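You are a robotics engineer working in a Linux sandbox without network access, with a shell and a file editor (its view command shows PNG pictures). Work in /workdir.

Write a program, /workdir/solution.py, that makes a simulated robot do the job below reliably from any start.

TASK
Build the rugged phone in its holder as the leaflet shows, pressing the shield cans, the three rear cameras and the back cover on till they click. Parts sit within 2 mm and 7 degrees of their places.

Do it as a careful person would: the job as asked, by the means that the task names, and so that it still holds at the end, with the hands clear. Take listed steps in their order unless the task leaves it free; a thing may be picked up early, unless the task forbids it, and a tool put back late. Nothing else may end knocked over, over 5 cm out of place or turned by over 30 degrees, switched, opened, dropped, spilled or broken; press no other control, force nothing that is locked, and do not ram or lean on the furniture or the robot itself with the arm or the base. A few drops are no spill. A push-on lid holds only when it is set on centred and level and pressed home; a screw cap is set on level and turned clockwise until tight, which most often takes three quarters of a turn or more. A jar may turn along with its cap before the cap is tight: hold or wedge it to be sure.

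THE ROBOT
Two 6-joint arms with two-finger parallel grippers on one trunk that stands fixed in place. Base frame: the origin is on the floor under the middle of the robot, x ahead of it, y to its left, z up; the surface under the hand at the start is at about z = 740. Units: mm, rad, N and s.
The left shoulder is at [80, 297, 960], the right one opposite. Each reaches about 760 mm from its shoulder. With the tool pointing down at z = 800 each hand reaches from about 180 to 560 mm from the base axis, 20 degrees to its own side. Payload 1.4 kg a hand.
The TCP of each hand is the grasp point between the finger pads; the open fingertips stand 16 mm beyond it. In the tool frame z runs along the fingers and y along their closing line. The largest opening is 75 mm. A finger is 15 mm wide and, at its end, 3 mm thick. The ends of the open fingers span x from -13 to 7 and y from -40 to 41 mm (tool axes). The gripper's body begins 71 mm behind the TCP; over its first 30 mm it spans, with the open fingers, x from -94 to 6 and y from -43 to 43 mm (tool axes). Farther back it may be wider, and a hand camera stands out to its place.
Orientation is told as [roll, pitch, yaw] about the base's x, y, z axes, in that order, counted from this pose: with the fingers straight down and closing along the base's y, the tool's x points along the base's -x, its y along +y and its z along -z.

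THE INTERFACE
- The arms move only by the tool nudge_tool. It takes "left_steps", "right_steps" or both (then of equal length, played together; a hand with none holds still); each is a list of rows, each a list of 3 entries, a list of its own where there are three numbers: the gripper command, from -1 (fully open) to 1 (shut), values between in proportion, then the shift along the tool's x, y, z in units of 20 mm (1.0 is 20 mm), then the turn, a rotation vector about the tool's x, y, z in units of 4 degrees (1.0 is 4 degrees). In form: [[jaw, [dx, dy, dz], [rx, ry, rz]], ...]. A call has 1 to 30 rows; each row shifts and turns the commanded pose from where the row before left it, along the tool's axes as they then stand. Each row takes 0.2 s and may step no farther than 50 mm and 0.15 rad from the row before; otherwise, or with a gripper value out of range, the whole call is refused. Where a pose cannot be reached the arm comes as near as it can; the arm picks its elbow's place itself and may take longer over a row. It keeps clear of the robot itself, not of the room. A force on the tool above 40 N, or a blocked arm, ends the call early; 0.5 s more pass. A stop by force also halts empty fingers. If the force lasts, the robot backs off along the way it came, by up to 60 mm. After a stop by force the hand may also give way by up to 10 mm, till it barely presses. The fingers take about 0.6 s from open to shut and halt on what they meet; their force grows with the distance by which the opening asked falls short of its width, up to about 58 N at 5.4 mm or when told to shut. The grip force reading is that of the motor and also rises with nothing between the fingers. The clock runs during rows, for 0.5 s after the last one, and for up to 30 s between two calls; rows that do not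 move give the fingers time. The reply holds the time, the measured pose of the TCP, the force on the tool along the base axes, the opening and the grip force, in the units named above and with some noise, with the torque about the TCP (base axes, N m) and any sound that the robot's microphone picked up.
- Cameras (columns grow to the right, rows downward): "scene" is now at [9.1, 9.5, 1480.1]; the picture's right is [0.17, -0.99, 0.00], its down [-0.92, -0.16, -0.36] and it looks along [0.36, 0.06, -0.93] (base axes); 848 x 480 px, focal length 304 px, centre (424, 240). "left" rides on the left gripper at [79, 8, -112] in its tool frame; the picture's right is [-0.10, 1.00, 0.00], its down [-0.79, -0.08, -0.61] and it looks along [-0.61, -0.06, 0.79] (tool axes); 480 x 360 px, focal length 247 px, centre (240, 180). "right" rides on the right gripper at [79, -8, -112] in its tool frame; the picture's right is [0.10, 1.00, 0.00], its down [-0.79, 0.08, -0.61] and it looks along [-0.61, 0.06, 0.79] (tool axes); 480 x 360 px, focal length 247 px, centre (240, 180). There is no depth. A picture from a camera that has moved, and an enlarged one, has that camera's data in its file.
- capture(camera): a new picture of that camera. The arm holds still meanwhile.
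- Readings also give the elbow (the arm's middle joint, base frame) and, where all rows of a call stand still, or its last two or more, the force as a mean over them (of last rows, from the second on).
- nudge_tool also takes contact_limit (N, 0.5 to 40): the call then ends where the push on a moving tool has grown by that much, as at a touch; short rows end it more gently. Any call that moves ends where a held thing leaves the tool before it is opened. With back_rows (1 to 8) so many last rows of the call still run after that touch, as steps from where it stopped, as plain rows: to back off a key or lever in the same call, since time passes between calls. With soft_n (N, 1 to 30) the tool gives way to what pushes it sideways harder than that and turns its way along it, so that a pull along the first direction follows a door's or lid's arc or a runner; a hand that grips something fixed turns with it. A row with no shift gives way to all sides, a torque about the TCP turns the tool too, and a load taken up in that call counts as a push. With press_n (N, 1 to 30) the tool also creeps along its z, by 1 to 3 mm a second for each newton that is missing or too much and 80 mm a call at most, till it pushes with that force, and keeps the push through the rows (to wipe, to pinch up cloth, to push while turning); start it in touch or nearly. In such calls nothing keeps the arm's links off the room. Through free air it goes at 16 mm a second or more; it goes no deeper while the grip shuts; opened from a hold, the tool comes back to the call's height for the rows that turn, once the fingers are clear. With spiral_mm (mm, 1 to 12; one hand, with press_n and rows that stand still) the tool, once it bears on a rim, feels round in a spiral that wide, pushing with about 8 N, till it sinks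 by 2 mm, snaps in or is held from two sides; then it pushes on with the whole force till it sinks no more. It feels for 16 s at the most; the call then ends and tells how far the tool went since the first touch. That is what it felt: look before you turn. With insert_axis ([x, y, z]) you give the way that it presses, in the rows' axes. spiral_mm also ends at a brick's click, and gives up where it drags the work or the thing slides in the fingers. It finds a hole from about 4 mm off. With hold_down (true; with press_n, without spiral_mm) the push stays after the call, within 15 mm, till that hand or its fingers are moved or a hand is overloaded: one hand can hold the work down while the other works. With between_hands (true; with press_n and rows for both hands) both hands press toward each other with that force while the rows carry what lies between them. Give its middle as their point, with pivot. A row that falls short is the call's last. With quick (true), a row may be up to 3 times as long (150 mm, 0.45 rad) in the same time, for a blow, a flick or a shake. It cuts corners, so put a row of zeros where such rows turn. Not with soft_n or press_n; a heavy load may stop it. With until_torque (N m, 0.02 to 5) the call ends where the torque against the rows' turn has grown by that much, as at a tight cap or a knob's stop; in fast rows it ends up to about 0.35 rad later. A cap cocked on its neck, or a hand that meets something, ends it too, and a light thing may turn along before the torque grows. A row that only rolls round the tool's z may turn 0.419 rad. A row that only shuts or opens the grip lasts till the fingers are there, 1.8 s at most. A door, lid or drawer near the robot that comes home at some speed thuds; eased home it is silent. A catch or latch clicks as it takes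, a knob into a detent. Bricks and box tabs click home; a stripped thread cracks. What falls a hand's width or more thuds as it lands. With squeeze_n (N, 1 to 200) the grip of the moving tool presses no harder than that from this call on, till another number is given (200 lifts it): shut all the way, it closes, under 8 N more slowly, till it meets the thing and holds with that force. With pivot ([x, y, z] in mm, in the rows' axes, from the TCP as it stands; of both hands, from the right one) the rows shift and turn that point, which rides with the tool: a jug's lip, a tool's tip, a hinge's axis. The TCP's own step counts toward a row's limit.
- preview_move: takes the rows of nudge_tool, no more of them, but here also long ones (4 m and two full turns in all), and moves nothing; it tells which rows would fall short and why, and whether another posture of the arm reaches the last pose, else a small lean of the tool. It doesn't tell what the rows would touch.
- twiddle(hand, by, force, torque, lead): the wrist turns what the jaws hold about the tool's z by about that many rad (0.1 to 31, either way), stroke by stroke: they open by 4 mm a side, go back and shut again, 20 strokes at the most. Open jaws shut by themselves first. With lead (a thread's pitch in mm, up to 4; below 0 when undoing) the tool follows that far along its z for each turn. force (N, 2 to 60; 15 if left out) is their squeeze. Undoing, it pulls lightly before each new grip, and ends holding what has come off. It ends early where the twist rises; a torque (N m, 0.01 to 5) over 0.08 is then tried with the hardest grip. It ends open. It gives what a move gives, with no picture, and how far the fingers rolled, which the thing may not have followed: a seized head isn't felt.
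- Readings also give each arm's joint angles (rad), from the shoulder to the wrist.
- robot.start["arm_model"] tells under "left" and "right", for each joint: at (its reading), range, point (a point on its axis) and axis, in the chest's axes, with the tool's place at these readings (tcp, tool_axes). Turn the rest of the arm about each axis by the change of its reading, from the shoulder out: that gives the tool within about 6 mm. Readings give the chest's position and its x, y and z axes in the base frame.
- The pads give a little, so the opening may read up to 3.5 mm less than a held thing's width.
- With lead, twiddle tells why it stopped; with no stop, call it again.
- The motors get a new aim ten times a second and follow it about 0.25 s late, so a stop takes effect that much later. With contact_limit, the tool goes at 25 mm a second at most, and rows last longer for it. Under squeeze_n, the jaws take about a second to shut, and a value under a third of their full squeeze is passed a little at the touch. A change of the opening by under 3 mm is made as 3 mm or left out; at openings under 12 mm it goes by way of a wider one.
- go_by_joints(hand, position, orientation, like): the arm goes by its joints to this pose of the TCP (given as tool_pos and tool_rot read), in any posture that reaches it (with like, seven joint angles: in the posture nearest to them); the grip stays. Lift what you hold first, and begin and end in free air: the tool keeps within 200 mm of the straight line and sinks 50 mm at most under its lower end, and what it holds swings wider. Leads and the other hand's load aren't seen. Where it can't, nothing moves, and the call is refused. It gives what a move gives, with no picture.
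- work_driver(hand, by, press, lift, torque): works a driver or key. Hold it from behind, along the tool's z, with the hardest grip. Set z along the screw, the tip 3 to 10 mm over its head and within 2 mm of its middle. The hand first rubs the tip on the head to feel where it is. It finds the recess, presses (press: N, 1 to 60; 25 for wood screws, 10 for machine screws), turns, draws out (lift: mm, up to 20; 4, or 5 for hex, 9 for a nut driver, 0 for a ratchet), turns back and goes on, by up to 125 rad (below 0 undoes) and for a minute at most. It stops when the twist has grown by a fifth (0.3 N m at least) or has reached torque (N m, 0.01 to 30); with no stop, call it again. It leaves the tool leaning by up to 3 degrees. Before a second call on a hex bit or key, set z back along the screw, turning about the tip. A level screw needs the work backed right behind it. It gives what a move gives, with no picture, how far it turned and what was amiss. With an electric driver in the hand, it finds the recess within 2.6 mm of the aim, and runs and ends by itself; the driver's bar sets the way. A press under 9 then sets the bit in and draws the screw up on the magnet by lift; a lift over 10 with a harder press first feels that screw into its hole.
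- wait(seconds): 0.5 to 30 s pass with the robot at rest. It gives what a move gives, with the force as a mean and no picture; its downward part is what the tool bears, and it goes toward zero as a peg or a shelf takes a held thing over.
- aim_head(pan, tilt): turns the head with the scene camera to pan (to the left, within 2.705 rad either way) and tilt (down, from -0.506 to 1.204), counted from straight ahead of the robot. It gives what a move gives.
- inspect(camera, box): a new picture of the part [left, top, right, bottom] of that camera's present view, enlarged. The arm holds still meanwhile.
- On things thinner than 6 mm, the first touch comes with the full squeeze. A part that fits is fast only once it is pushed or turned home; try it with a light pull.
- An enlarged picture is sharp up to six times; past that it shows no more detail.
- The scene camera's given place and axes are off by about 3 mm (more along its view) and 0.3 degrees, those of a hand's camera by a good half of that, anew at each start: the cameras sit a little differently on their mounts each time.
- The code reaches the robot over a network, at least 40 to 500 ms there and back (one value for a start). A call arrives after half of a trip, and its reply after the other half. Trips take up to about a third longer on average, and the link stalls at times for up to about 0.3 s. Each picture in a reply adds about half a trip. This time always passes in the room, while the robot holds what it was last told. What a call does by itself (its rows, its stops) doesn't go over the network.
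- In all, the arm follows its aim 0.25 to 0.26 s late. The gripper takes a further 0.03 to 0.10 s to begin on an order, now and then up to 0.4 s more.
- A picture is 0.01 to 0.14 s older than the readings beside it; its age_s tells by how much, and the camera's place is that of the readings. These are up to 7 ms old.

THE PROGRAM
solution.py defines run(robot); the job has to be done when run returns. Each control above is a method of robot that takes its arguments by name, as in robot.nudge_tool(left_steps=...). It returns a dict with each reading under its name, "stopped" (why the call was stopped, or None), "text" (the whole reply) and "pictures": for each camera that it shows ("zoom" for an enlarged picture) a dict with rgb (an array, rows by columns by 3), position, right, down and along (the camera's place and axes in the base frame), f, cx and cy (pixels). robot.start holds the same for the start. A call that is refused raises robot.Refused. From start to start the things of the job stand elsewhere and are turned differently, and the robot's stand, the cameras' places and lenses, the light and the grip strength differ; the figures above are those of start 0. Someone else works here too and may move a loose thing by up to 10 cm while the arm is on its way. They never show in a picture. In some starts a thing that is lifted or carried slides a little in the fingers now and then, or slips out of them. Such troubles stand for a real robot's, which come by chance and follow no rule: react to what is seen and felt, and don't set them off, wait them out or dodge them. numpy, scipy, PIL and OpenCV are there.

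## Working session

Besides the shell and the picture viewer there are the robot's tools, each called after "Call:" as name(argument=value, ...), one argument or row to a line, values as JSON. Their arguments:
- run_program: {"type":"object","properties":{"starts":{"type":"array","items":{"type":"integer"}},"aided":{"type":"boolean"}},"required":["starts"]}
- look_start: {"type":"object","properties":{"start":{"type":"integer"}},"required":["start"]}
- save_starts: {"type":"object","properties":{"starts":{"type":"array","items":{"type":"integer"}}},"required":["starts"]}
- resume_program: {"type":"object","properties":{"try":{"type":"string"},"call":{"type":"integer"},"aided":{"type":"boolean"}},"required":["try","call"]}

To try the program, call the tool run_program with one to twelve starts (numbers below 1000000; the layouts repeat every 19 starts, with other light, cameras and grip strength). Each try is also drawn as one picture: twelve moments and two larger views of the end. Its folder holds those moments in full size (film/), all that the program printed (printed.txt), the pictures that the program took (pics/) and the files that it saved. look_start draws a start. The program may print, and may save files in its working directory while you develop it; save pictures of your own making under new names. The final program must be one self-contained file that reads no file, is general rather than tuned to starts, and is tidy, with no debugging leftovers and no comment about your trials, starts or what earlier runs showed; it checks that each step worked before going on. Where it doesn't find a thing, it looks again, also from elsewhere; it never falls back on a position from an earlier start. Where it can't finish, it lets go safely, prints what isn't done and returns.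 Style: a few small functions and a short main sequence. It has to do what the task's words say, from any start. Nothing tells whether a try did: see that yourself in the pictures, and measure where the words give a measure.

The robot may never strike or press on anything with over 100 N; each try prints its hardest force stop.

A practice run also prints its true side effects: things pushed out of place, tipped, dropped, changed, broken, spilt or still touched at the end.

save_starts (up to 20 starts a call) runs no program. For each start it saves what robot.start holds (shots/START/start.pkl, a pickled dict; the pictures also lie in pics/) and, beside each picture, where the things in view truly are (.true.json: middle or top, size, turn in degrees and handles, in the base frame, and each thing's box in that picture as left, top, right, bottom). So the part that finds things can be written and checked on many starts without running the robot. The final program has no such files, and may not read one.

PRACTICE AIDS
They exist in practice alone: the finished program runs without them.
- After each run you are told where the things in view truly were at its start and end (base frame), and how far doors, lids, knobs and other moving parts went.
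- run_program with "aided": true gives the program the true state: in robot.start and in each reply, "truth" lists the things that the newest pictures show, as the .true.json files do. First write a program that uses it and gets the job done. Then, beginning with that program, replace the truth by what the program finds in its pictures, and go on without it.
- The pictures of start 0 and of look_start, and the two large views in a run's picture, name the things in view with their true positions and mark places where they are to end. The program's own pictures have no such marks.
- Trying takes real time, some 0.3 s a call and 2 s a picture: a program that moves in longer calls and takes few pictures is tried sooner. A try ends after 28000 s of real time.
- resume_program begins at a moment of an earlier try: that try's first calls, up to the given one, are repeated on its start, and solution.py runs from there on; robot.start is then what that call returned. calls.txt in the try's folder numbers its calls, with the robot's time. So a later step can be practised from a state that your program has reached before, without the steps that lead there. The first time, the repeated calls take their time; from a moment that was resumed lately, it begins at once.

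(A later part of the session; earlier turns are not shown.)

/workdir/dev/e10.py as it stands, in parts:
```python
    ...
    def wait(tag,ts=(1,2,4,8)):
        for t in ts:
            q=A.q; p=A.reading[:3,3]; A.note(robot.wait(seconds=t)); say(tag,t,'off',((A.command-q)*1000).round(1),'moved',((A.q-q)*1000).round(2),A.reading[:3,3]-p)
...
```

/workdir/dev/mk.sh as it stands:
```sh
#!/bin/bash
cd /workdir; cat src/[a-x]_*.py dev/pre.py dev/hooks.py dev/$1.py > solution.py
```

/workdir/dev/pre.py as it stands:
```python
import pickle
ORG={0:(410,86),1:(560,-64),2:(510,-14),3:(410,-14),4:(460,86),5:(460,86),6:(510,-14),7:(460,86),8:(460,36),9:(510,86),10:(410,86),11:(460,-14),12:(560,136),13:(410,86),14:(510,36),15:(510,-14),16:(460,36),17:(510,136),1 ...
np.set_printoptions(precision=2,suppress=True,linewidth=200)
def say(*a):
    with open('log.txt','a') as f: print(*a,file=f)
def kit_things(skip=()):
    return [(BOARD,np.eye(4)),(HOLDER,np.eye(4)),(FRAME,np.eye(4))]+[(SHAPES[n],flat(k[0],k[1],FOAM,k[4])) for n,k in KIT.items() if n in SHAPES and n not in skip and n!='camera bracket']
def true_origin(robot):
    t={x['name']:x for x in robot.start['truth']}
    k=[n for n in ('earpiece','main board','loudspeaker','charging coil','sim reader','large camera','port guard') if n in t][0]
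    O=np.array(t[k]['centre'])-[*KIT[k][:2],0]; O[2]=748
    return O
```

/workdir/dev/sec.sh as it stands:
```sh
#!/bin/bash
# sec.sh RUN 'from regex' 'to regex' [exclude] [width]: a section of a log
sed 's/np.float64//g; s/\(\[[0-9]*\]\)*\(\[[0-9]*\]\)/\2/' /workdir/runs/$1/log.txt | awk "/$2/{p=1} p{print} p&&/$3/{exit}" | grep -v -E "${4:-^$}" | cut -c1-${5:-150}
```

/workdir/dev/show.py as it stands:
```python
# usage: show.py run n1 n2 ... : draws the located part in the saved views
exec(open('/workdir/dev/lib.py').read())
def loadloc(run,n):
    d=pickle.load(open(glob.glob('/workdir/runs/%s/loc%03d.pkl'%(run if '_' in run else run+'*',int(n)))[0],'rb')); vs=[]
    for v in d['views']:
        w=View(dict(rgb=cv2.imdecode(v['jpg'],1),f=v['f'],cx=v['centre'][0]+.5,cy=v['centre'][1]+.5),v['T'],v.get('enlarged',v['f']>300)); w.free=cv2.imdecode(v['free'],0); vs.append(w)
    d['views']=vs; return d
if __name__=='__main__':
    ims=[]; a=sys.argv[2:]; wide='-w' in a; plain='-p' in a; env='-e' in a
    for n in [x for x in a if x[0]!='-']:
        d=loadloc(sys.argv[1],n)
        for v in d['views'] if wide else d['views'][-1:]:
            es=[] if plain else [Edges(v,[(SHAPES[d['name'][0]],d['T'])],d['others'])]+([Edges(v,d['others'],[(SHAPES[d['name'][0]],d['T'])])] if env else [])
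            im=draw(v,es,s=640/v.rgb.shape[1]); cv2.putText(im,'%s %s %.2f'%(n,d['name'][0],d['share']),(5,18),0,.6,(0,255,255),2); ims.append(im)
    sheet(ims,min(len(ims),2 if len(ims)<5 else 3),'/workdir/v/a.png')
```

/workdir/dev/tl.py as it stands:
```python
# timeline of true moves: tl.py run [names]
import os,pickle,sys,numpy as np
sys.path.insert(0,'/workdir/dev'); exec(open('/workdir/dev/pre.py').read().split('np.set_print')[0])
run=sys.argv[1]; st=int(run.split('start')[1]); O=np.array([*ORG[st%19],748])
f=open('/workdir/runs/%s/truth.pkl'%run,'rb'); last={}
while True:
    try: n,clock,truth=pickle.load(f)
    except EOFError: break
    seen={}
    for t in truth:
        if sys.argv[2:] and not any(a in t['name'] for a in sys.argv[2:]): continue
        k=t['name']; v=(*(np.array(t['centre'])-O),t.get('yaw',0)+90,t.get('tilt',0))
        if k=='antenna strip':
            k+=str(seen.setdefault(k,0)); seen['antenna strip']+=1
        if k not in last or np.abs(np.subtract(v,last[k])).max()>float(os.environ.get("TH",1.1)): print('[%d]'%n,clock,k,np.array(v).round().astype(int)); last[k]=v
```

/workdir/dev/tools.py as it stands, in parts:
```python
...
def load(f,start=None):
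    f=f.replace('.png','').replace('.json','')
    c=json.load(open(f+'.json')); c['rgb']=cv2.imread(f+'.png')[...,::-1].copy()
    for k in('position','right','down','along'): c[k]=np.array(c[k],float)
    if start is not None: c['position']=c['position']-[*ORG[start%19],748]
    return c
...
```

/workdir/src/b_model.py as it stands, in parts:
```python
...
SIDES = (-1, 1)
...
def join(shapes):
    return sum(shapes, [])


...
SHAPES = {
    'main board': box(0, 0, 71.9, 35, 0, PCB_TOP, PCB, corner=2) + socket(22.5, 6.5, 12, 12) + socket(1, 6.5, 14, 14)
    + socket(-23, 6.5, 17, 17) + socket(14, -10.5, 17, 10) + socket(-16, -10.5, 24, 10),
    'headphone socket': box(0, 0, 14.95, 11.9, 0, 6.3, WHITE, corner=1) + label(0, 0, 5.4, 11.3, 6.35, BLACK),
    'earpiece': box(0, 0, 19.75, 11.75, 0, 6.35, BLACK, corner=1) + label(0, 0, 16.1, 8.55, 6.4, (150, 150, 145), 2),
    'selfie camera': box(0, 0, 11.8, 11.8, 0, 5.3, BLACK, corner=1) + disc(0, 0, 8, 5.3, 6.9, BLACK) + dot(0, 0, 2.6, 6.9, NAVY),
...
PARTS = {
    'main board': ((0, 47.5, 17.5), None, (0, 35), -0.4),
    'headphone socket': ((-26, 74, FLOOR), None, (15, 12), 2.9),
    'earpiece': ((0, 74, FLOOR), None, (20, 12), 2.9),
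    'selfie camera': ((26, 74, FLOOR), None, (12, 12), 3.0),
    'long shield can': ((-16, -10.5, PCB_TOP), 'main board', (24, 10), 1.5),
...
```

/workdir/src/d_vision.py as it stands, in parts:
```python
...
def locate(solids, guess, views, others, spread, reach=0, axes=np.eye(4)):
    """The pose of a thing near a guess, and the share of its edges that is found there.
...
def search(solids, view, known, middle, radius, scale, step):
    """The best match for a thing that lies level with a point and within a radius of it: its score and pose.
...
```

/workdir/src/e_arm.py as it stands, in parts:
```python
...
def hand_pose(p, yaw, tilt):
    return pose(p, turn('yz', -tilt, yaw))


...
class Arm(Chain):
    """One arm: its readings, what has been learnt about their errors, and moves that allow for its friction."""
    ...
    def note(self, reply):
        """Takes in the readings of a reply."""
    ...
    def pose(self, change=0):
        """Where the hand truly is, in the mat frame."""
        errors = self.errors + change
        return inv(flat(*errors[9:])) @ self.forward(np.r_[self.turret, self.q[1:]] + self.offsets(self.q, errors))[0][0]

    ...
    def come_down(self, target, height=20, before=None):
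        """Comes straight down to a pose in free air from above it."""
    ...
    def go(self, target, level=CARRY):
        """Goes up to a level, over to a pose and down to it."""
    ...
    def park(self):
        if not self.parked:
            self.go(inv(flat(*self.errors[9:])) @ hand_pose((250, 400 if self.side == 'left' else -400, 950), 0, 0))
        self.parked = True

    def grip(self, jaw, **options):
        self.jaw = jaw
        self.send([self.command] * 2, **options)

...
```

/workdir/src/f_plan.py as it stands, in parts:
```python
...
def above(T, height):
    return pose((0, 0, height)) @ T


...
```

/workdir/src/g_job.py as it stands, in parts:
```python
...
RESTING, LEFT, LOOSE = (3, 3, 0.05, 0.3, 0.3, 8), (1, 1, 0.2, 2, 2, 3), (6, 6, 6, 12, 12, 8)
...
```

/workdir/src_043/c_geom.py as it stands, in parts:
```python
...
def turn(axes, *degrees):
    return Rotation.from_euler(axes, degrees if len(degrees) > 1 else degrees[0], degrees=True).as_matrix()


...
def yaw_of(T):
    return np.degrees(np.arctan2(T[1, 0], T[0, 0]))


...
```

View /workdir/v/a.png

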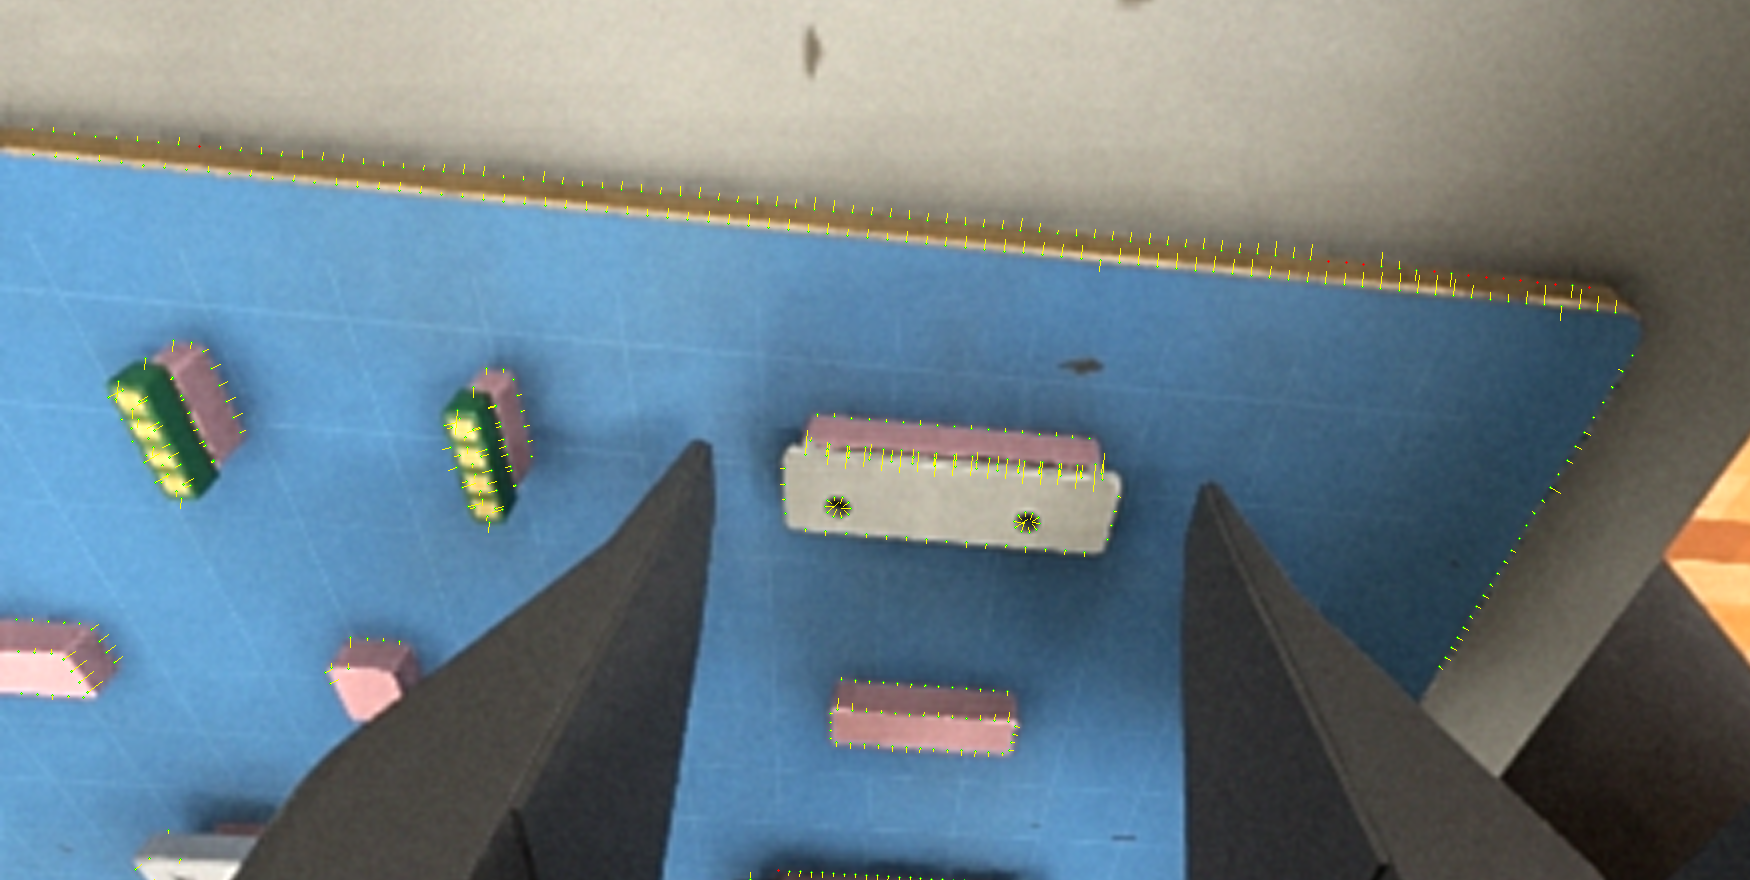

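```bash
cd /workdir && cat > dev/t38.py <<'E'
exec(open('/workdir/dev/show.py').read().split("if __name__")[0])
from collections import defaultdict
res=defaultdict(list)
for run in sys.argv[1:]:
    last={}
    for f in sorted(glob.glob('/workdir/runs/%s/loc*.pkl'%run)):
        d=pickle.load(open(f,'rb'))
        if d.get('spread')!=RESTING or len(d['views'])!=2 or d['share']<.5: continue
        last[d['name'][0],round(d['T'][2,3])]=int(f[-7:-4])
    for (name,z),n in last.items():
        d=loadloc(run,n); out=[]
        for sz in (3,.25):
            T=locate(SHAPES[name],d['T'],d['views'],d['others'],(3,3,sz,.3,.3,8))[0]; out.append(T[2,3]-d['T'][2,3])
        hy=yaw_of(d['views'][0].T@pose(rotation=turn('z',90)))
        res[name].append('%s%.1f/%.1f'%('m' if z<5 else '',*out))
for k in PARTS: print('%-19s'%k,' '.join('%10s'%x for x in res[k]))
E
python3 dev/t38.py 046_start38 046_start32 046_start31 046_start23 043_start20 043_start22 043_start28
```

```text
main board             0.0/0.0  -0.1/-0.1    0.1/0.1    0.0/0.0  -0.0/-0.0    0.1/0.0    0.0/0.0
headphone socket     -1.6/-0.1  -1.3/-0.1  -0.7/-0.0   m0.8/0.1  -0.1/-0.0  -1.2/-0.1 m-0.8/-0.0  -1.1/-0.1  -1.8/-0.1
earpiece               0.2/0.0  -0.3/-0.0    0.3/0.0    0.2/0.0    0.5/0.1    0.1/0.0    0.2/0.0
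selfie camera          0.8/0.0    0.1/0.0    0.1/0.0    0.7/0.0    0.1/0.0    1.1/0.0    0.5/0.0
long shield can        0.2/0.0    1.9/0.1    1.1/0.1   m0.3/0.0    1.6/0.0    0.1/0.0    1.1/0.0    1.7/0.0
short shield can       0.5/0.0    0.6/0.0    1.3/0.0    1.2/0.0    0.9/0.0   m0.1/0.0    1.3/0.0   0.1/-0.0
large camera           0.1/0.0    0.2/0.0    0.3/0.0  -0.2/-0.0  -0.1/-0.0   -0.4/0.0
medium camera        -0.2/-0.0    0.9/0.0  -0.5/-0.0  -0.7/-0.1    0.1/0.0  -0.4/-0.0  -0.6/-0.0
small camera          0.0/-0.0  -0.1/-0.0    0.1/0.0    0.2/0.0    0.0/0.0  -0.4/-0.0  -0.5/-0.0  -0.2/-0.0
camera bracket        m0.0/0.0   m1.0/0.4   m0.2/0.1 m-0.3/-0.1   m0.2/0.2   m0.4/0.2 m-0.1/-0.0   m0.4/0.1
loudspeaker          -0.1/-0.0    0.0/0.0    0.7/0.2  -1.2/-0.1   0.1/-0.0    0.7/0.1  -0.5/-0.1
vibration motor        0.9/0.1   -0.1/0.0    0.1/0.0  -0.4/-0.0    0.4/0.0    0.8/0.0  -0.4/-0.0
sim reader           -0.7/-0.1  -0.8/-0.1  -0.5/-0.1   m0.4/0.0  -0.7/-0.1  -0.3/-0.0  -0.7/-0.1   -0.1/0.0
charge port board      0.2/0.1    0.3/0.1    0.3/0.1    0.3/0.1    0.3/0.1    0.4/0.2    0.1/0.1
port guard            -2.1/0.0 m-0.1/-0.0  -1.9/-0.1  -0.2/-0.1   m0.4/0.1    0.0/0.0  -0.2/-0.1    0.3/0.1  -0.3/-0.1  -0.3/-0.2
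far antenna strip    -0.7/-0.0  -0.7/-0.0  -0.5/-0.0  m0.1/-0.0  -0.9/-0.0 m-0.7/-0.0    0.8/0.0  -0.3/-0.0  -0.4/-0.0 m-0.7/-0.0
near antenna strip  
battery                0.2/0.2  -0.4/-0.3  -0.1/-0.1   m0.5/0.2    0.1/0.1    0.1/0.1  -0.6/-0.4  -0.1/-0.1
charging coil        -0.6/-0.0    0.4/0.3    0.0/0.0  -0.2/-0.1  -0.0/-0.0  -0.1/-0.1  -0.2/-0.1
back cover          m-0.5/-0.2 m-0.8/-0.3 m-1.0/-0.3 m-0.6/-0.4 m-0.0/-0.0 m-0.8/-0.2 m-0.6/-0.4  -0.5/-0.3  -1.3/-0.3  -0.4/-0.2
```

```bash
cd /workdir && dev/sec.sh 046_start31 'DONE selfie' 'DONE long' 'settle' 140; python3 dev/tl.py 046_start31 'long shield can' | head -30; echo;  dev/sec.sh 046_start23 'DONE small cam' 'DONE camera bracket' '^$' 140; python3 dev/tl.py 046_start23 'camera bracket' | head -30
```

```text
DONE selfie camera 365
long shield can left 0 10 cost 0.23 [(22.0), (12.0)]  clock 480.0
[41]    see [0.73 0.73] 0.72 [0.04 0.05 0.  ] [ 0.  -0.1 -0.6]
[42]    see [0.72 0.7 ] 0.7 [-0.01 -0.07  0.  ] [-0.  -0.1  0.7]
  gripped 8.9 of 10 in hand [-1.36  0.12  1.44] [0.19 0.12 0.67]
  down 0 rim 2.5 2.3 [0.74 0.64] [0.36 0.1  2.41] [-0.4 -0.1  0. ] F [ 0.5 -1.4  5.4]  width 8.9
  down 1 rim 2.5 2.3 [0.75 0.64] [0.14 0.08 2.47] [-0.4 -0.2 -0. ] F [ 5.  -1.   7.3]  width 8.9
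  down 2 rim 2.5 2.3 [0.76 0.61] [ 0.07 -0.5   2.5 ] [-0.6  0.   0.1] F [-0.7  0.1  6.6]  width 8.9
FAILED long shield can the long shield can does not seat [('left', 8.9), ('right', 75.1)] True
  laying aside long shield can 2.7736549165120596 [-80. 120.   0.]
  down 0 rim 0.0 2.3 [0.71 0.72] [-0.33 -0.14 -0.17] [-0.3  0.1  0.1] F [ 2.5 -0.7  7.1]  width 8.9
[47]   examined long shield can [0.85 0.05 0.85 0.05] [-80.87 119.55   0.15] 15.3 lean 2.4 evidence 0.67 ground [0. 0.]
[48]   level 0.75 [-80.75 119.43  -0.01] 15.0
AGAIN long shield can [-64.99  82.07 -18.67] [ 0.4 -0.2 15.1]
long shield can left 0 10 cost 2.73 [(22.0), (12.0)]  clock 577.9
[49]    see [0.73 0.72] 0.8 [0.11 0.06 0.  ] [-0.1 -0.2  0.1]
[50]    see [0.72 0.72] 0.71 [-0.04  0.04  0.  ] [-0.  -0.2  0.4]
  gripped 8.9 of 10 in hand [ 0.7  -0.86  0.15] [-0.09 -0.25  0.29]
  down 0 rim 2.5 2.3 [0.75 0.57] [-0.39  0.04  0.82] [-0.3  0.1  0. ] F [-0.2 -0.3  6.3]  width 8.9
[51]    see [0.75 0.65] 0.71 [0.37 0.18 0.04] [ 0.9 -1.2 -0. ]
  left [-0.02  0.21  1.24] [ 1.3 -1.1 -0. ]
  on [ 0.03  0.38 -0.8 ]
  press left 15 True [ 2.6 -0.5  5.1]
DONE long shield can 561
[0] None long shield can [-27 225  10   0   0]
[42] None long shield can [-16  38  31  -1   1]
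[42] None long shield can [-16  36  24   0   1]
[42] None long shield can [-81 119   8  15   1]
[42] None long shield can [-81 119   3  15   1]
[50] None long shield can [-16  38  35   0   1]
[50] None long shield can [-16  37  23   0   1]
[71] None long shield can [-15  37  21   1   0]

DONE small camera 524
camera bracket left 0 5 cost 1.01 [(22.0), (12.0)]  clock 581.7
[43]    see [0.83 0.81] 0.41 [0.21 0.02 0.  ] [ 0.1 -0.1 -0.3] ev 0.58
    settle 0 [ 0.67 -0.98 13.01]
    settle 1 [ 0.46 -0.53 -0.93]
    settle 2 [-0.16 -0.26 -0.74]
[44]    see [0.88 0.88] 0.38 [ 0.02  0.02 -0.  ] [0.  0.1 0.1] ev 0.56
    settle 0 [-0.01  0.01 -0.3 ]
  gripped 34.0 of 35 in hand [0.27 0.36 1.05] [ 0.03 -0.11  0.08]
    settle 0 [0.93 0.96 5.48]
    settle 1 [-0.42  0.15  0.14]
  down 0 rim 8.8 1.7 [0.81 0.75] [0.31 0.13 0.7 ] [-0.2  0.1  0.3] F [ 1.  -1.2  6.8]  width 34.0
STOP stopped in row 3 (left hand): the force on the tool passed its limit at 40 N (the readings are from after the stop); the commanded pose
FAILED camera bracket stopped in row 3 (left hand): the force on the tool passed its limit at 40 N (the readings are from after the stop); t
[49]   examined camera bracket [0.51 0.23 0.33 0.24] [-0.25 47.89 20.36] -0.1 lean 1.3 evidence 0.84 ground [19.21 27.66]
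DONE camera bracket 578
[0] None camera bracket [-81 145   5 265   7]
[44] None camera bracket [ 1 48 39  0  0]
[44] None camera bracket [ 0 48 22  0  0]
```

```bash
cd /workdir && dev/sec.sh 046_start38 'DONE small cam' 'DONE camera bracket' 'settle|  body|level|search' 130 ; grep -c "  body" runs/046_start38/log.txt; python3 dev/tl.py 046_start38 'camera bracket' | head -12; dev/sec.sh 046_start32 'DONE small cam' 'DONE camera bracket' 'settle|  body|level|search' 130
```

```text
DONE small camera 532
camera bracket left 0 5 cost 3.95 [(22.0), (12.0)]  clock 613.6
FAILED camera bracket the robot's body is in the way [('left', 57.4), ('right', 75.0)] False
[51]   examined camera bracket [0.5  0.02 0.39 0.04] [-194.16  197.24    0.1 ] 70.1 lean 1.0 evidence 0.41 ground [0. 0.]
AGAIN camera bracket [-194.11  149.78  -18.83] [ 0.2 -0.  70.1]
camera bracket right 0 35 cost 7.39 [(22.0), (12.0)]  clock 141.5
FAILED camera bracket the robot's body is in the way [('left', 75.0), ('right', 75.0)] False
[57]   examined camera bracket [0.51 0.02 0.39 0.02] [-194.15  197.14    0.31] 70.1 lean 1.0 evidence 0.41 ground [0. 0.]
AGAIN camera bracket [-194.07  149.76  -18.82] [ 0.2 -0.  70.1]
camera bracket right 0 35 cost 9.83 [(22.0), (12.0)]  clock 683.3
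[59]    see [0.78 0.77] 0.46 [ 0.52 -0.2   0.01] [ 0.  -0.1  0.1]
STOP the arm fell short [ 1.2 -1.  -0.9] 56.9 chest axes: [[1.0, 0.0, 0.0], [0.0, 1.0, 0.0], [0.0, 0.0, 1.0]]
FAILED camera bracket the arm fell short [('left', 75.0), ('right', 56.9)] False
STOP the arm fell short [ 0.5 -0.9 -1.8] 56.9 chest axes: [[1.0, 0.0, 0.0], [0.0, 1.0, 0.0], [0.0, 0.0, 1.0]]
  not found: the arm fell short
STOP the arm fell short [ 2.6 -1.2 -2.6] 57.0 chest axes: [[1.0, 0.0, 0.0], [0.0, 1.0, 0.0], [0.0, 0.0, 1.0]]
  not found: the arm fell short
STOP the arm fell short [ 2.3 -6.4 -1.7] 57.0 chest axes: [[1.0, 0.0, 0.0], [0.0, 1.0, 0.0], [0.0, 0.0, 1.0]]
  not found: the arm fell short
[65]   examined camera bracket [0.49 0.03 0.38 0.04] [-194.1   197.09    0.47] 70.1 lean 0.6 evidence 0.4 ground [0. 0.]
AGAIN camera bracket [-194.01  149.84  -18.82] [ 0.3 -0.2 70.1]
camera bracket left 270 -5 cost 10.66 [(3.0), (3.0)]  clock 804.2
[67]    see [0.81 0.86] 0.58 [ 0.21 -0.09  0.  ] [-0.  -0.   0.1]
[68]    see [0.89 0.89] 0.93 [-0.04  0.08 -0.  ] [0.  0.  0.2]
  gripped 71.6 of 72 in hand [-0.12 -0.31  0.37] [ 0.33 -0.01  0.15]
  down 0 rim 8.8 1.7 [0.5  0.42] [-0.14 -0.37 -1.37] [-0.1 -0.1  0.2] F [ 0.1 -0.6  6.4]  width 71.6
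[69]    see [0.62 0.54] 0.44 [0.17 0.42 0.06] [ 3.5 -0.5  0.4] ev 0.7
  left [0.03 0.05 0.06] [ 3.5 -0.5  0.6]
DONE camera bracket 822
1228
[0] None camera bracket [-194  197    3   70    0]
[68] None camera bracket [ 1 44 42  0  0]
[68] None camera bracket [ 0 48 22  0  0]
DONE small camera 574
camera bracket left 90 -5 cost 12.95 [(3.0), (3.0)]  clock 642.7
NO BEARINGS 0
FAILED camera bracket the hand camera finds no bearings [('left', 74.9), ('right', 74.9)] False
[50]   examined camera bracket [0.62 0.07 0.45 0.07] [-190.07  257.86    0.44] -91.9 lean 1.2 evidence 0.48 ground [0. 0.]
AGAIN camera bracket [-190.08  210.58  -18.82] [  0.1   0.6 -91.8]
camera bracket right 180 40 cost 9.41 [(22.0), 12] ('via', array([-100.,  100.,    0.]), (-135.0)) clock 155.7
[52]    see [0.84 0.85] 0.5 [-1.21  0.   -0.01] [ 0.1 -0.3 -0.2]
[53]    see [0.82 0.88] 0.6 [-0.63 -0.09  0.01] [ 0.1 -0.1  0. ]
[54]    see [0.81 0.86] 0.6 [ 0.14  0.05 -0.01] [ 0.1 -0.1  0.1]
[55]    see [0.81 0.86] 0.6 [-0.02 -0.09 -0.01] [ 0.1 -0.  -0.1]
  gripped 33.9 of 35 in hand [ 1.38 -0.22 -0.17] [-0.17 -0.21 -0.08]
  down 0 rim 0.0 1.7 [0.56 0.63] [0.4  0.64 0.15] [ 0.  -0.   0.3] F [-0.7 -0.2  6.7]  width 33.9
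[56]    see [0.65 0.69] 0.65 [-0.23  0.37  0.35] [-0.   0.2 -0.4]
  left [0.17 1.01 0.35] [-0.   0.2 -0.1]
AGAIN camera bracket [-99.4   51.66 -18.5 ] [   0.2    0.1 -135.1]
camera bracket left 0 0 cost 0.47 [(22.0), (12.0)]  clock 813.5
[57]    see [0.8 0.8] 0.59 [ 0.93 -0.42  0.02] [-0.1 -0.   0.2]
[58]    see [0.79 0.78] 0.51 [-0.02 -0.03  0.01] [-0.1  0.  -0.1]
  gripped 33.9 of 35 in hand [-0.1   1.03  0.54] [-0.06  0.1  -0.05]
  down 0 rim 8.9 1.7 [0.85 0.78] [-0.14  0.34  0.06] [-0.3  0.2  0.2] F [ 1.5 -0.2  6.4]  width 33.9
[59]    see [0.83 0.78] 0.51 [0.36 0.04 0.12] [ 0.  -0.1 -0.2]
  left [0.23 0.38 0.12] [ 0.  -0.1  0. ]
DONE camera bracket 829
```

```bash
cd /workdir && cat > dev/t39.py <<'E'
exec(open('/workdir/dev/lib.py').read())
import re
from scipy.optimize import least_squares
r=pickle.load(open('/workdir/runs/045_start0/rec.pkl','rb')); D=[]
for y,yaw,tilt,side,t in r:
    m=re.search(r'short: row (\d+)',t)
    if m and 'joint' in re.search(r'\(row \d+: ([^;]*)',t).group(1): continue
    if y==400: continue
    D.append((turn('y',side)@turn('yz',-tilt,yaw),320-5*(int(m.group(1))-1)+2.5 if m else 177.5,(y,yaw,tilt,side)))
def limit(R,P,rad):
    p=P@R.T; dz=np.maximum(p[:,2]+750-856,0)
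    need=np.where(dz<rad,163+np.sqrt(np.maximum(rad**2-dz**2,0))-p[:,0],0)
    return max(need.max(),177.5)
def model(a):
    P=[(-77,0,128)]+[(x,s*y,z) for s in SIDES for x,y,z in ((a[1],a[2],a[3]),(a[4],a[5],a[6]))]
    return np.array(P),np.array([a[0]]+[10]*4)
f=lambda a:np.array([limit(R,*model(a))-x for R,x,_ in D])
a=least_squares(f,[21,0,48,90,85,48,90],loss='soft_l1',diff_step=1e-2).x; print(a); e=f(a)
print(np.percentile(e,[0,5,25,50,75,95,100])); print([(d[2],round(x)) for d,x in zip(D,e) if abs(x)>8])
E
python3 dev/t39.py; grep -n "passed its limit" runs/046_start23/calls.txt | cut -c1-400; grep -n "STOP" runs/046_start23/log.txt | cut -c1-420; python3 dev/show.py 046_start38 68 69 67 -e; cp v/a.png v/b.png;  python3 dev/show.py 046_start32 57 58 59 53
```

```text
[21.83  1.06 49.91 71.91 92.13 49.39 69.66]
[-20.    -3.16  -1.44   0.     0.66   4.51   8.35]
[((150, -45, 15, 0), 8), ((150, 45, 30, 0), -10), ((290, -45, 15, 0), 8), ((290, 0, 0, 0), -20), ((290, 20, 0, 0), -8), ((290, 45, 30, 0), -10)]
174:STOP stopped in row 3 (left hand): the force on the tool passed its limit at 40 N (the readings are from after the stop); the commanded pose is now the measured one [ 0.3 -0.3 -0.7] 47.0 stopped in row 3 (left hand): the force on the tool passed its limit at 40 N (the readings are from after the stop); the commanded pose is now the measured one
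```

View /workdir/v/a.png

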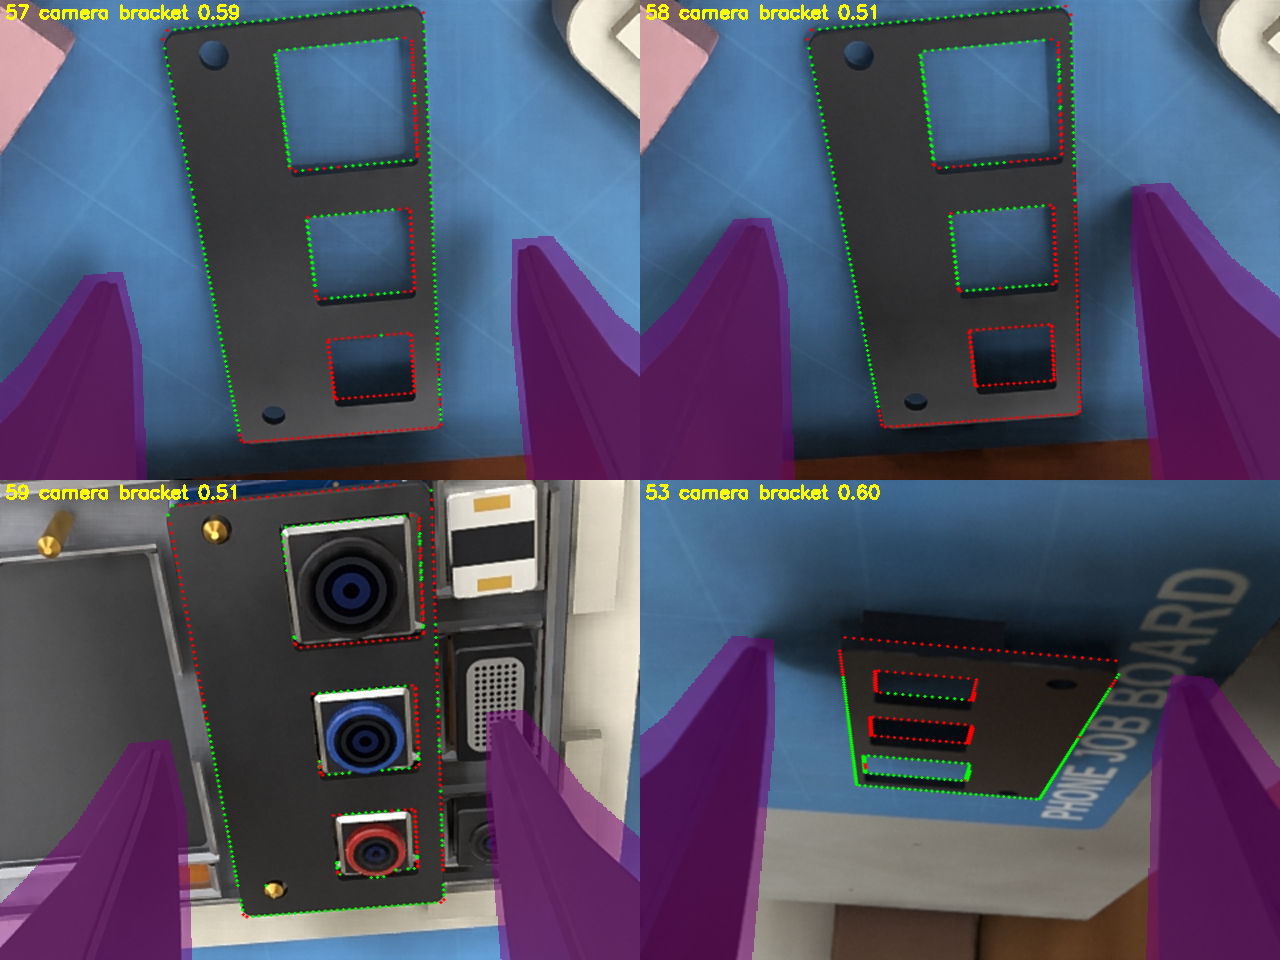

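```bash
cd /workdir && head -3 runs/046_start23/calls.txt; grep -n -i -B7 -A3 -E "stop|force" runs/046_start23/calls.txt | cut -c1-200 | head -40; ls runs/046_start23 | grep -v loc; cat runs/046_start23/printed.txt; python3 dev/show.py 046_start23 43 44 49
```

```text
1 0.8 s go_by_joints
2 1.5 s go_by_joints
3 1.6 s capture
calls.txt
film
film.png
log.txt
pics
printed.txt
solution.py
truth.pkl
```

View /workdir/v/a.png

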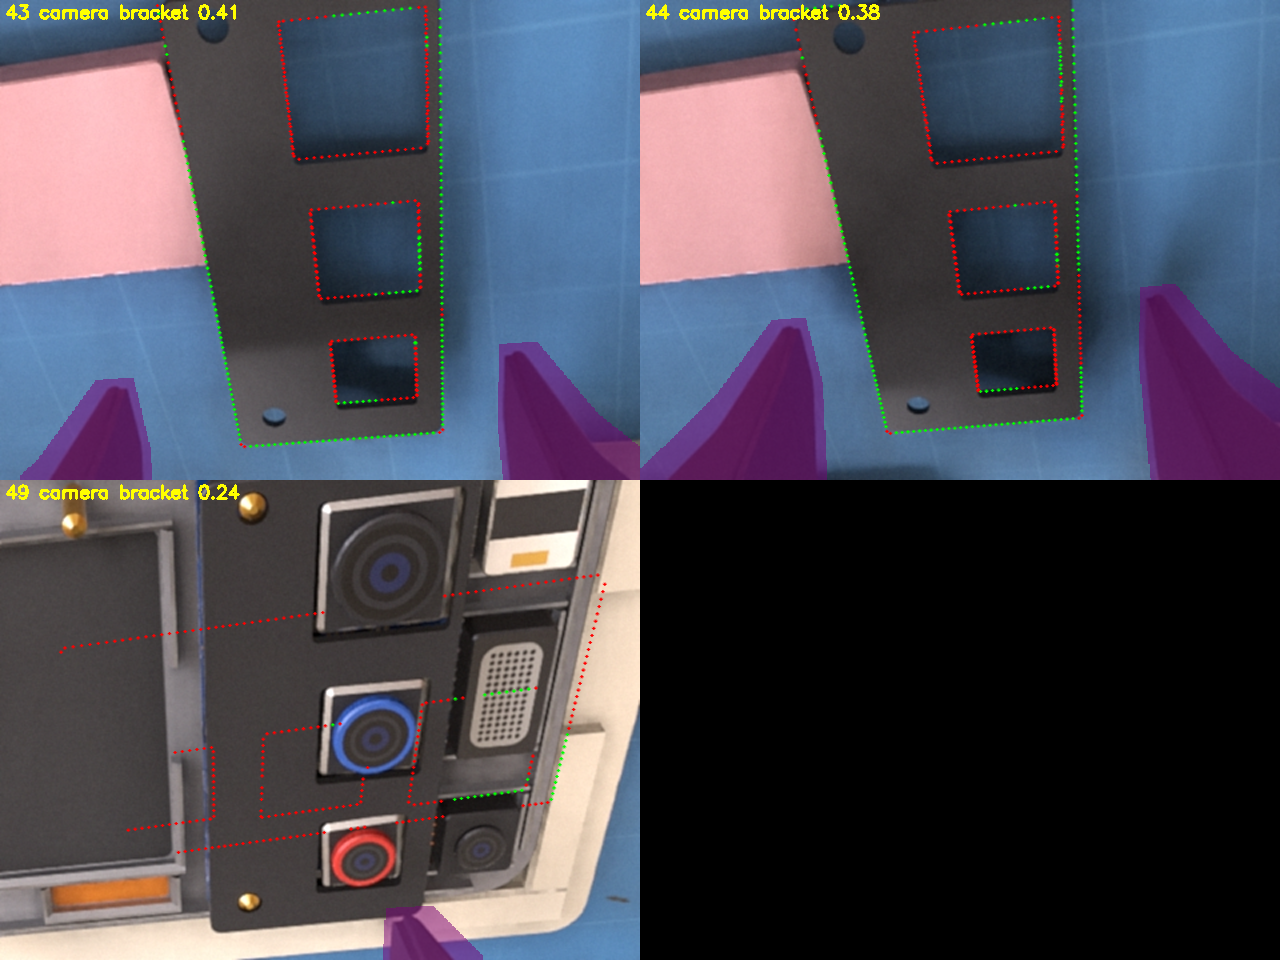

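```bash
cd /workdir && cat > dev/st.py <<'E'
import re,sys,numpy as np
np.set_printoptions(precision=2,suppress=True,linewidth=200)
num=lambda s:[float(x) for x in re.findall(r'-?\d+\.?\d*(?:e-?\d+)?',s)]
for run in sys.argv[1:]:
    L=open('/workdir/runs/%s/log.txt'%run).read().replace('np.float64','').splitlines(); out=[];dn=[]
    for i,l in enumerate(L):
        if l.startswith('  gripped'):
            m=num(L[i-1].split('[')[-1]); h=num(l.split('in hand')[1]); out.append(-h[2]-m[2])
        if l.startswith('  down 0 rim') and 'rim 0.0' not in l: dn.append(num(l.split('] [')[1])[:3])
    print(run,'drop',np.array(out).round(1)); print('   down0 rms',np.sqrt((np.array(dn)**2).mean(0)),'max',np.abs(dn).max(0),'downs',sum(l.startswith('  down') for l in L),'puts',sum(l.startswith('  down 0') for l in L))
E
python3 dev/st.py 046_start38 046_start32 046_start31 046_start23 043_start20 043_start22
```

```text
046_start38 drop [-0.8  0.7  0.2  0.2 -0.3 -0.2  0.1  0.1 -0.2  0.   0.   0.2  0.1  0.   0.1  0.1  0.2 -0.1  0.1  0.1  0.3]
   down0 rms [0.6  0.55 2.66] max [2.24 1.95 9.2 ] downs 27 puts 21
046_start32 drop [-0.2 -0.2  0.1  0.  -0.3  0.2  0.  -0.   0.1  0.3 -0.3 -0.1 -0.2  0.1  0.3  0.8  0.4  0.1  0.2 -1.8  0.1 -0.2]
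   down0 rms [0.62 0.7  2.91] max [1.93 1.6  8.52] downs 27 puts 22
046_start31 drop [-0.1  1.2 -0.1 -0.8 -0.  -1.2  0.   0.3 -0.2 -0.1 -0.1 -1.8  0.1 -0.1 -0.1 -0.2 -1.7 -0.1 -0.1 -0.  -0.1 -0.5 -0.3  0.   0.   0.1  0.2 -0.2]
   down0 rms [0.59 0.44 2.18] max [2.07 1.61 9.23] downs 32 puts 29
046_start23 drop [ 0.   1.2 -0.1  0.   0.5 -0.1 -0.1  0.1  0.1 -0.8  0.   0.1  0.3  0.   0.   0.5  2.   0.2 -0.1 -0.1 -0. ]
   down0 rms [0.39 0.6  1.96] max [0.94 2.23 8.59] downs 22 puts 21
043_start20 drop [-0.1  0.8  1.4  0.1  0.1 -0.3  0.   0.1 -0.  -0.2  0.8 -0.4  1.1  0.5  0.4 -0.2  0.2  0.   0.1  1.6  3.  -0.2  0.  -0.5  0.1 -0. ]
   down0 rms [1.   0.65 2.68] max [3.83 2.26 9.04] downs 27 puts 23
043_start22 drop [-0.1 -0.1  0.3 -0.2  0.2 -0.  -0.  -0.   0.1  0.1 -0.   0.1  0.1  0.1  0.2  0.   0.1  0.1  0.2  0.2  0.1 -0.1  0. ]
   down0 rms [0.46 0.42 0.63] max [1.15 0.85 1.15] downs 22 puts 22
```

```bash
cd /workdir && cat > dev/st2.py <<'E'
exec(open('/workdir/dev/st.py').read().split('for run')[0])
for run in sys.argv[1:]:
    L=open('/workdir/runs/%s/log.txt'%run).read().replace('np.float64','').splitlines()
    for i,l in enumerate(L):
        if ' cost ' in l: head=l.split(' cost')[0]; n=0
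        if 'settle' in l and 'head' in dir(): n+=1
        if l.startswith('  gripped'):
            m=num(L[i-1].split('[')[-1]); h=num(l.split('in hand')[1])
            if abs(h[2]+m[2])>.6: print(run[-2:],'%-34s'%head,'miss',m,'moved',-np.array(h[:3])-m,'rot',h[3:],n)
E
python3 dev/st2.py 046_start38 046_start32 046_start31 046_start23 043_start20
```

```text
38 main board left 0 5                miss [0.66, 0.06, -0.13] moved [ 0.03  0.04 -0.8 ] rot [0.04, 0.04, -0.01] 7
38 headphone socket left 270 5        miss [-0.79, -1.1, 0.13] moved [-0.07  1.2   0.68] rot [-0.22, -0.03, 0.43] 4
32 port guard right 90 5              miss [-0.12, 0.18, -0.56] moved [-0.04 -0.12  0.83] rot [0.02, 0.55, -0.03] 8
32 battery left 270 10                miss [0.6, 1.47, -0.01] moved [-1.51 -1.42 -1.84] rot [-0.17, 0.19, -0.28] 7
31 headphone socket left 0 25         miss [-0.22, -0.4, -0.54] moved [1.19 0.35 1.17] rot [0.16, 0.08, 2.02] 7
31 earpiece left 270 20               miss [-0.23, -0.16, 0.38] moved [-0.59  0.6  -0.79] rot [-0.01, 0.07, 0.0] 12
31 long shield can left 0 10          miss [1.14, -0.05, -0.2] moved [ 0.22 -0.07 -1.24] rot [0.19, 0.12, 0.67] 4
31 camera bracket left 180 10         miss [-0.05, -0.9, -0.17] moved [-1.08  0.38 -1.77] rot [0.11, -0.12, 0.07] 3
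31 sim reader left 0 25               miss [0.74, 0.0, -0.22] moved [-1.42 -0.04 -1.72] rot [0.04, -0.29, -0.04] 10
23 headphone socket left 90 5         miss [-0.03, 0.3, 0.22] moved [ 0.79 -1.88  1.2 ] rot [0.47, -0.18, -0.2] 4
23 camera bracket left 0 5            miss [-0.01, 0.01, -0.3] moved [-0.26 -0.37 -0.75] rot [0.03, -0.11, 0.08] 4
23 far antenna strip left 270 5       miss [-0.19, -0.36, -0.14] moved [0.37 0.4  1.98] rot [-0.14, -0.39, 0.14] 3
20 headphone socket left 0 20         miss [-0.2, 0.3, 0.01] moved [ 0.24 -0.4   0.79] rot [-0.05, 0.03, 0.03] 4
20 headphone socket left 270 30       miss [0.6, -0.11, -0.21] moved [0.36 1.55 1.36] rot [-0.23, 0.15, 0.21] 11
20 small camera left 0 35             miss [0.18, -0.03, -0.04] moved [ 1.45 -0.35  0.82] rot [0.1, 0.21, 0.12] 3
20 camera bracket right 0 30          miss [-0.45, 0.62, 0.52] moved [ 0.66 -0.39  1.09] rot [-0.07, 0.11, 0.16] 13
20 near antenna strip right 270 5     miss [0.43, 2.4, 0.18] moved [0.72 1.29 1.55] rot [-0.35, 0.03, 0.18] 13
20 battery right 270 -15              miss [-0.52, 0.01, -0.21] moved [0.01 1.36 2.99] rot [-0.08, 0.08, -0.2] 7
```

```bash
cd /workdir && cat > dev/st2.py <<'E'
exec(open('/workdir/dev/st.py').read().split('for run')[0])
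for run in sys.argv[1:]:
    L=open('/workdir/runs/%s/log.txt'%run).read().replace('np.float64','').splitlines()
    for i,l in enumerate(L):
        if ' cost ' in l: head=l.split(' cost')[0]
        if l.startswith('  gripped'):
            m=num(L[i-1].split('[')[-1]); h=num(l.split('in hand')[1])
            d=[]
            for x in L[i+1:]:
                if x.startswith('  down'): d.append(num(x.split('] [')[1])[2])
                if 'left [' in x or 'FAILED' in x: break
            if abs(h[2]+m[2])>.6: print(run[-2:],'%-34s'%head,'moved',-np.array(h[:3])-m,'down z',d)
E
python3 dev/st2.py 046_start38 046_start32 046_start31 046_start23 043_start20
```

```text
38 main board left 0 5                moved [ 0.03  0.04 -0.8 ] down z [1.44]
38 headphone socket left 270 5        moved [-0.07  1.2   0.68] down z [-0.08]
32 port guard right 90 5              moved [-0.04 -0.12  0.83] down z [6.12, 5.83, 6.02, 5.83]
32 battery left 270 10                moved [-1.51 -1.42 -1.84] down z [1.53]
31 headphone socket left 0 25         moved [1.19 0.35 1.17] down z [-0.25]
31 earpiece left 270 20               moved [-0.59  0.6  -0.79] down z [0.14]
31 long shield can left 0 10          moved [ 0.22 -0.07 -1.24] down z [2.41, 2.47, 2.5]
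31 camera bracket left 180 10         moved [-1.08  0.38 -1.77] down z [-0.22]
31 sim reader left 0 25               moved [-1.42 -0.04 -1.72] down z [1.92]
23 headphone socket left 90 5         moved [ 0.79 -1.88  1.2 ] down z [-0.06]
23 camera bracket left 0 5            moved [-0.26 -0.37 -0.75] down z [0.7]
23 far antenna strip left 270 5       moved [0.37 0.4  1.98] down z [-0.46]
20 headphone socket left 0 20         moved [ 0.24 -0.4   0.79] down z [-0.79]
20 headphone socket left 270 30       moved [0.36 1.55 1.36] down z [-0.81]
20 small camera left 0 35             moved [ 1.45 -0.35  0.82] down z [0.69]
20 camera bracket right 0 30          moved [ 0.66 -0.39  1.09] down z [0.0]
20 near antenna strip right 270 5     moved [0.72 1.29 1.55] down z [-0.76]
20 battery right 270 -15              moved [0.01 1.36 2.99] down z [-0.15]
```

```bash
cd /workdir && cat > dev/e25.py <<'E'
def run(robot):
    arms=[Arm(robot,s) for s in ('left','right')]
    for a in arms: a.errors[9:12]=0,0,748; a.park()
    arm=arms[0]; rng=np.random.default_rng(1)
    for k in range(24):
        T=hand_pose((rng.uniform(400,560),rng.uniform(150,400),70),rng.choice([0,-90]),rng.choice([5,15]))
        try:
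            arm.jaw=36; arm.go(above(T,14),90); arm.come_down(T); arm.come_down(T)
        except Failed as e: say(e); continue
        out=[]; last=arm.reading[:3,3].copy(); q=arm.q.copy()
        def rec(tag):
            nonlocal last
            d=arm.reading[:3,3]-last; last=arm.reading[:3,3].copy(); out.append('%s %s'%(tag,d.round(1)) if np.abs(d).max()>.35 else tag+' -')
        arm.note(robot.wait(seconds=3)); rec('wait')
        arm.grip(36); rec('still')
        arm.grip(20); rec('part')
        arm.grip(0,squeeze_n=30); rec('shut')
        arm.grip(36); rec('open')
        say(k,' | '.join(out),(arm.q-q)*1000 if np.abs(arm.q-q).max()>.001 else '')
E
dev/mk.sh e25
```

```text
(no output)
```

Call:
run_program(
  starts=[31,20],
  aided=true,
)

```text
start 31: the program ran to its end; ended at 572 s after 240 calls; force stops 0; side effects: none; picture: runs/047_start31/film.png
truly, at the start (base frame, mm): earpiece middle [603.0, 361.0, 759.0], turned 0.0 degrees; selfie camera middle [603.0, 411.0, 759.0], turned -90.0 degrees; headphone socket middle [603.0, 458.0, 759.0], turned -90.0 degrees; loudspeaker middle [603.0, -119.0, 759.0], turned -90.0 degrees; vibration motor middle [603.0, -179.0, 759.0], turned -90.0 degrees; sim reader middle [538.0, -119.0, 759.0], turned 0.0 degrees; antenna strip middle [548.0, -179.0, 759.0], turned -90.0 degrees; antenna strip middle [503.0, -179.0, 759.0], turned -90.0 degrees; main board middle [563.0, 296.0, 758.0], turned -90.0 degrees; camera bracket middle [541.0, 451.0, 751.0], turned 120.0 degrees; charge port board middle [433.0, -119.0, 758.0], turned -90.0 degrees; port guard middle [433.0, -179.0, 759.0], turned -90.0 degrees; flat battery middle [573.0, -32.0, 760.0], turned -90.0 degrees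; charging coil middle [438.0, -34.0, 758.0], turned -90.0 degrees; long shield can middle [533.0, 361.0, 758.0], turned -90.0 degrees; short shield can middle [533.0, 411.0, 758.0], turned 0.0 degrees
truly, at the end (base frame, mm): earpiece middle [603.0, 361.0, 759.0], turned 0.0 degrees; selfie camera middle [603.0, 411.0, 759.0], turned -90.0 degrees; headphone socket middle [603.0, 458.0, 759.0], turned -90.0 degrees; loudspeaker middle [603.0, -119.0, 759.0], turned -90.0 degrees; vibration motor middle [603.0, -179.0, 759.0], turned -90.0 degrees; sim reader middle [538.0, -119.0, 759.0], turned 0.0 degrees; antenna strip middle [548.0, -179.0, 759.0], turned -90.0 degrees; antenna strip middle [503.0, -179.0, 759.0], turned -90.0 degrees; main board middle [563.0, 296.0, 758.0], turned -90.0 degrees; camera bracket middle [541.0, 451.0, 751.0], turned 120.0 degrees; charge port board middle [433.0, -119.0, 758.0], turned -90.0 degrees; port guard middle [433.0, -179.0, 759.0], turned -90.0 degrees; flat battery middle [573.0, -32.0, 760.0], turned -90.0 degrees; charging coil middle [438.0, -34.0, 758.0], turned -90.0 degrees; long shield can middle [533.0, 361.0, 758.0], turned -90.0 degrees; short shield can middle [533.0, 411.0, 758.0], turned 0.0 degrees

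start 20: the program ran to its end; ended at 515 s after 240 calls; force stops 0; side effects: none; picture: runs/047_start20/film.png
truly, at the start (base frame, mm): earpiece middle [603.0, 161.0, 759.0], turned 0.0 degrees; selfie camera middle [603.0, 211.0, 759.0], turned -90.0 degrees; headphone socket middle [603.0, 258.0, 759.0], turned -90.0 degrees; loudspeaker middle [603.0, -319.0, 759.0], turned -90.0 degrees; vibration motor middle [603.0, -379.0, 759.0], turned -90.0 degrees; sim reader middle [538.0, -319.0, 759.0], turned 0.0 degrees; antenna strip middle [548.0, -379.0, 759.0], turned -90.0 degrees; antenna strip middle [503.0, -379.0, 759.0], turned -90.0 degrees; main board middle [563.0, 96.0, 758.0], turned -90.0 degrees; camera bracket middle [406.0, 291.0, 749.0], turned 93.0 degrees; charge port board middle [433.0, -319.0, 758.0], turned -90.0 degrees; port guard middle [433.0, -379.0, 759.0], turned -90.0 degrees; flat battery middle [573.0, -232.0, 760.0], turned -90.0 degrees; charging coil middle [438.0, -234.0, 758.0], turned -90.0 degrees; long shield can middle [533.0, 161.0, 758.0], turned -90.0 degrees; short shield can middle [533.0, 211.0, 758.0], turned 0.0 degrees
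truly, at the end (base frame, mm): earpiece middle [603.0, 161.0, 759.0], turned 0.0 degrees; selfie camera middle [603.0, 211.0, 759.0], turned -90.0 degrees; headphone socket middle [603.0, 258.0, 759.0], turned -90.0 degrees; loudspeaker middle [603.0, -319.0, 759.0], turned -90.0 degrees; vibration motor middle [603.0, -379.0, 759.0], turned -90.0 degrees; sim reader middle [538.0, -319.0, 759.0], turned 0.0 degrees; antenna strip middle [548.0, -379.0, 759.0], turned -90.0 degrees; antenna strip middle [503.0, -379.0, 759.0], turned -90.0 degrees; main board middle [563.0, 96.0, 758.0], turned -90.0 degrees; camera bracket middle [406.0, 291.0, 749.0], turned 93.0 degrees; charge port board middle [433.0, -319.0, 758.0], turned -90.0 degrees; port guard middle [433.0, -379.0, 759.0], turned -90.0 degrees; flat battery middle [573.0, -232.0, 760.0], turned -90.0 degrees; charging coil middle [438.0, -234.0, 758.0], turned -90.0 degrees; long shield can middle [533.0, 161.0, 758.0], turned -90.0 degrees; short shield can middle [533.0, 211.0, 758.0], turned 0.0 degrees
```

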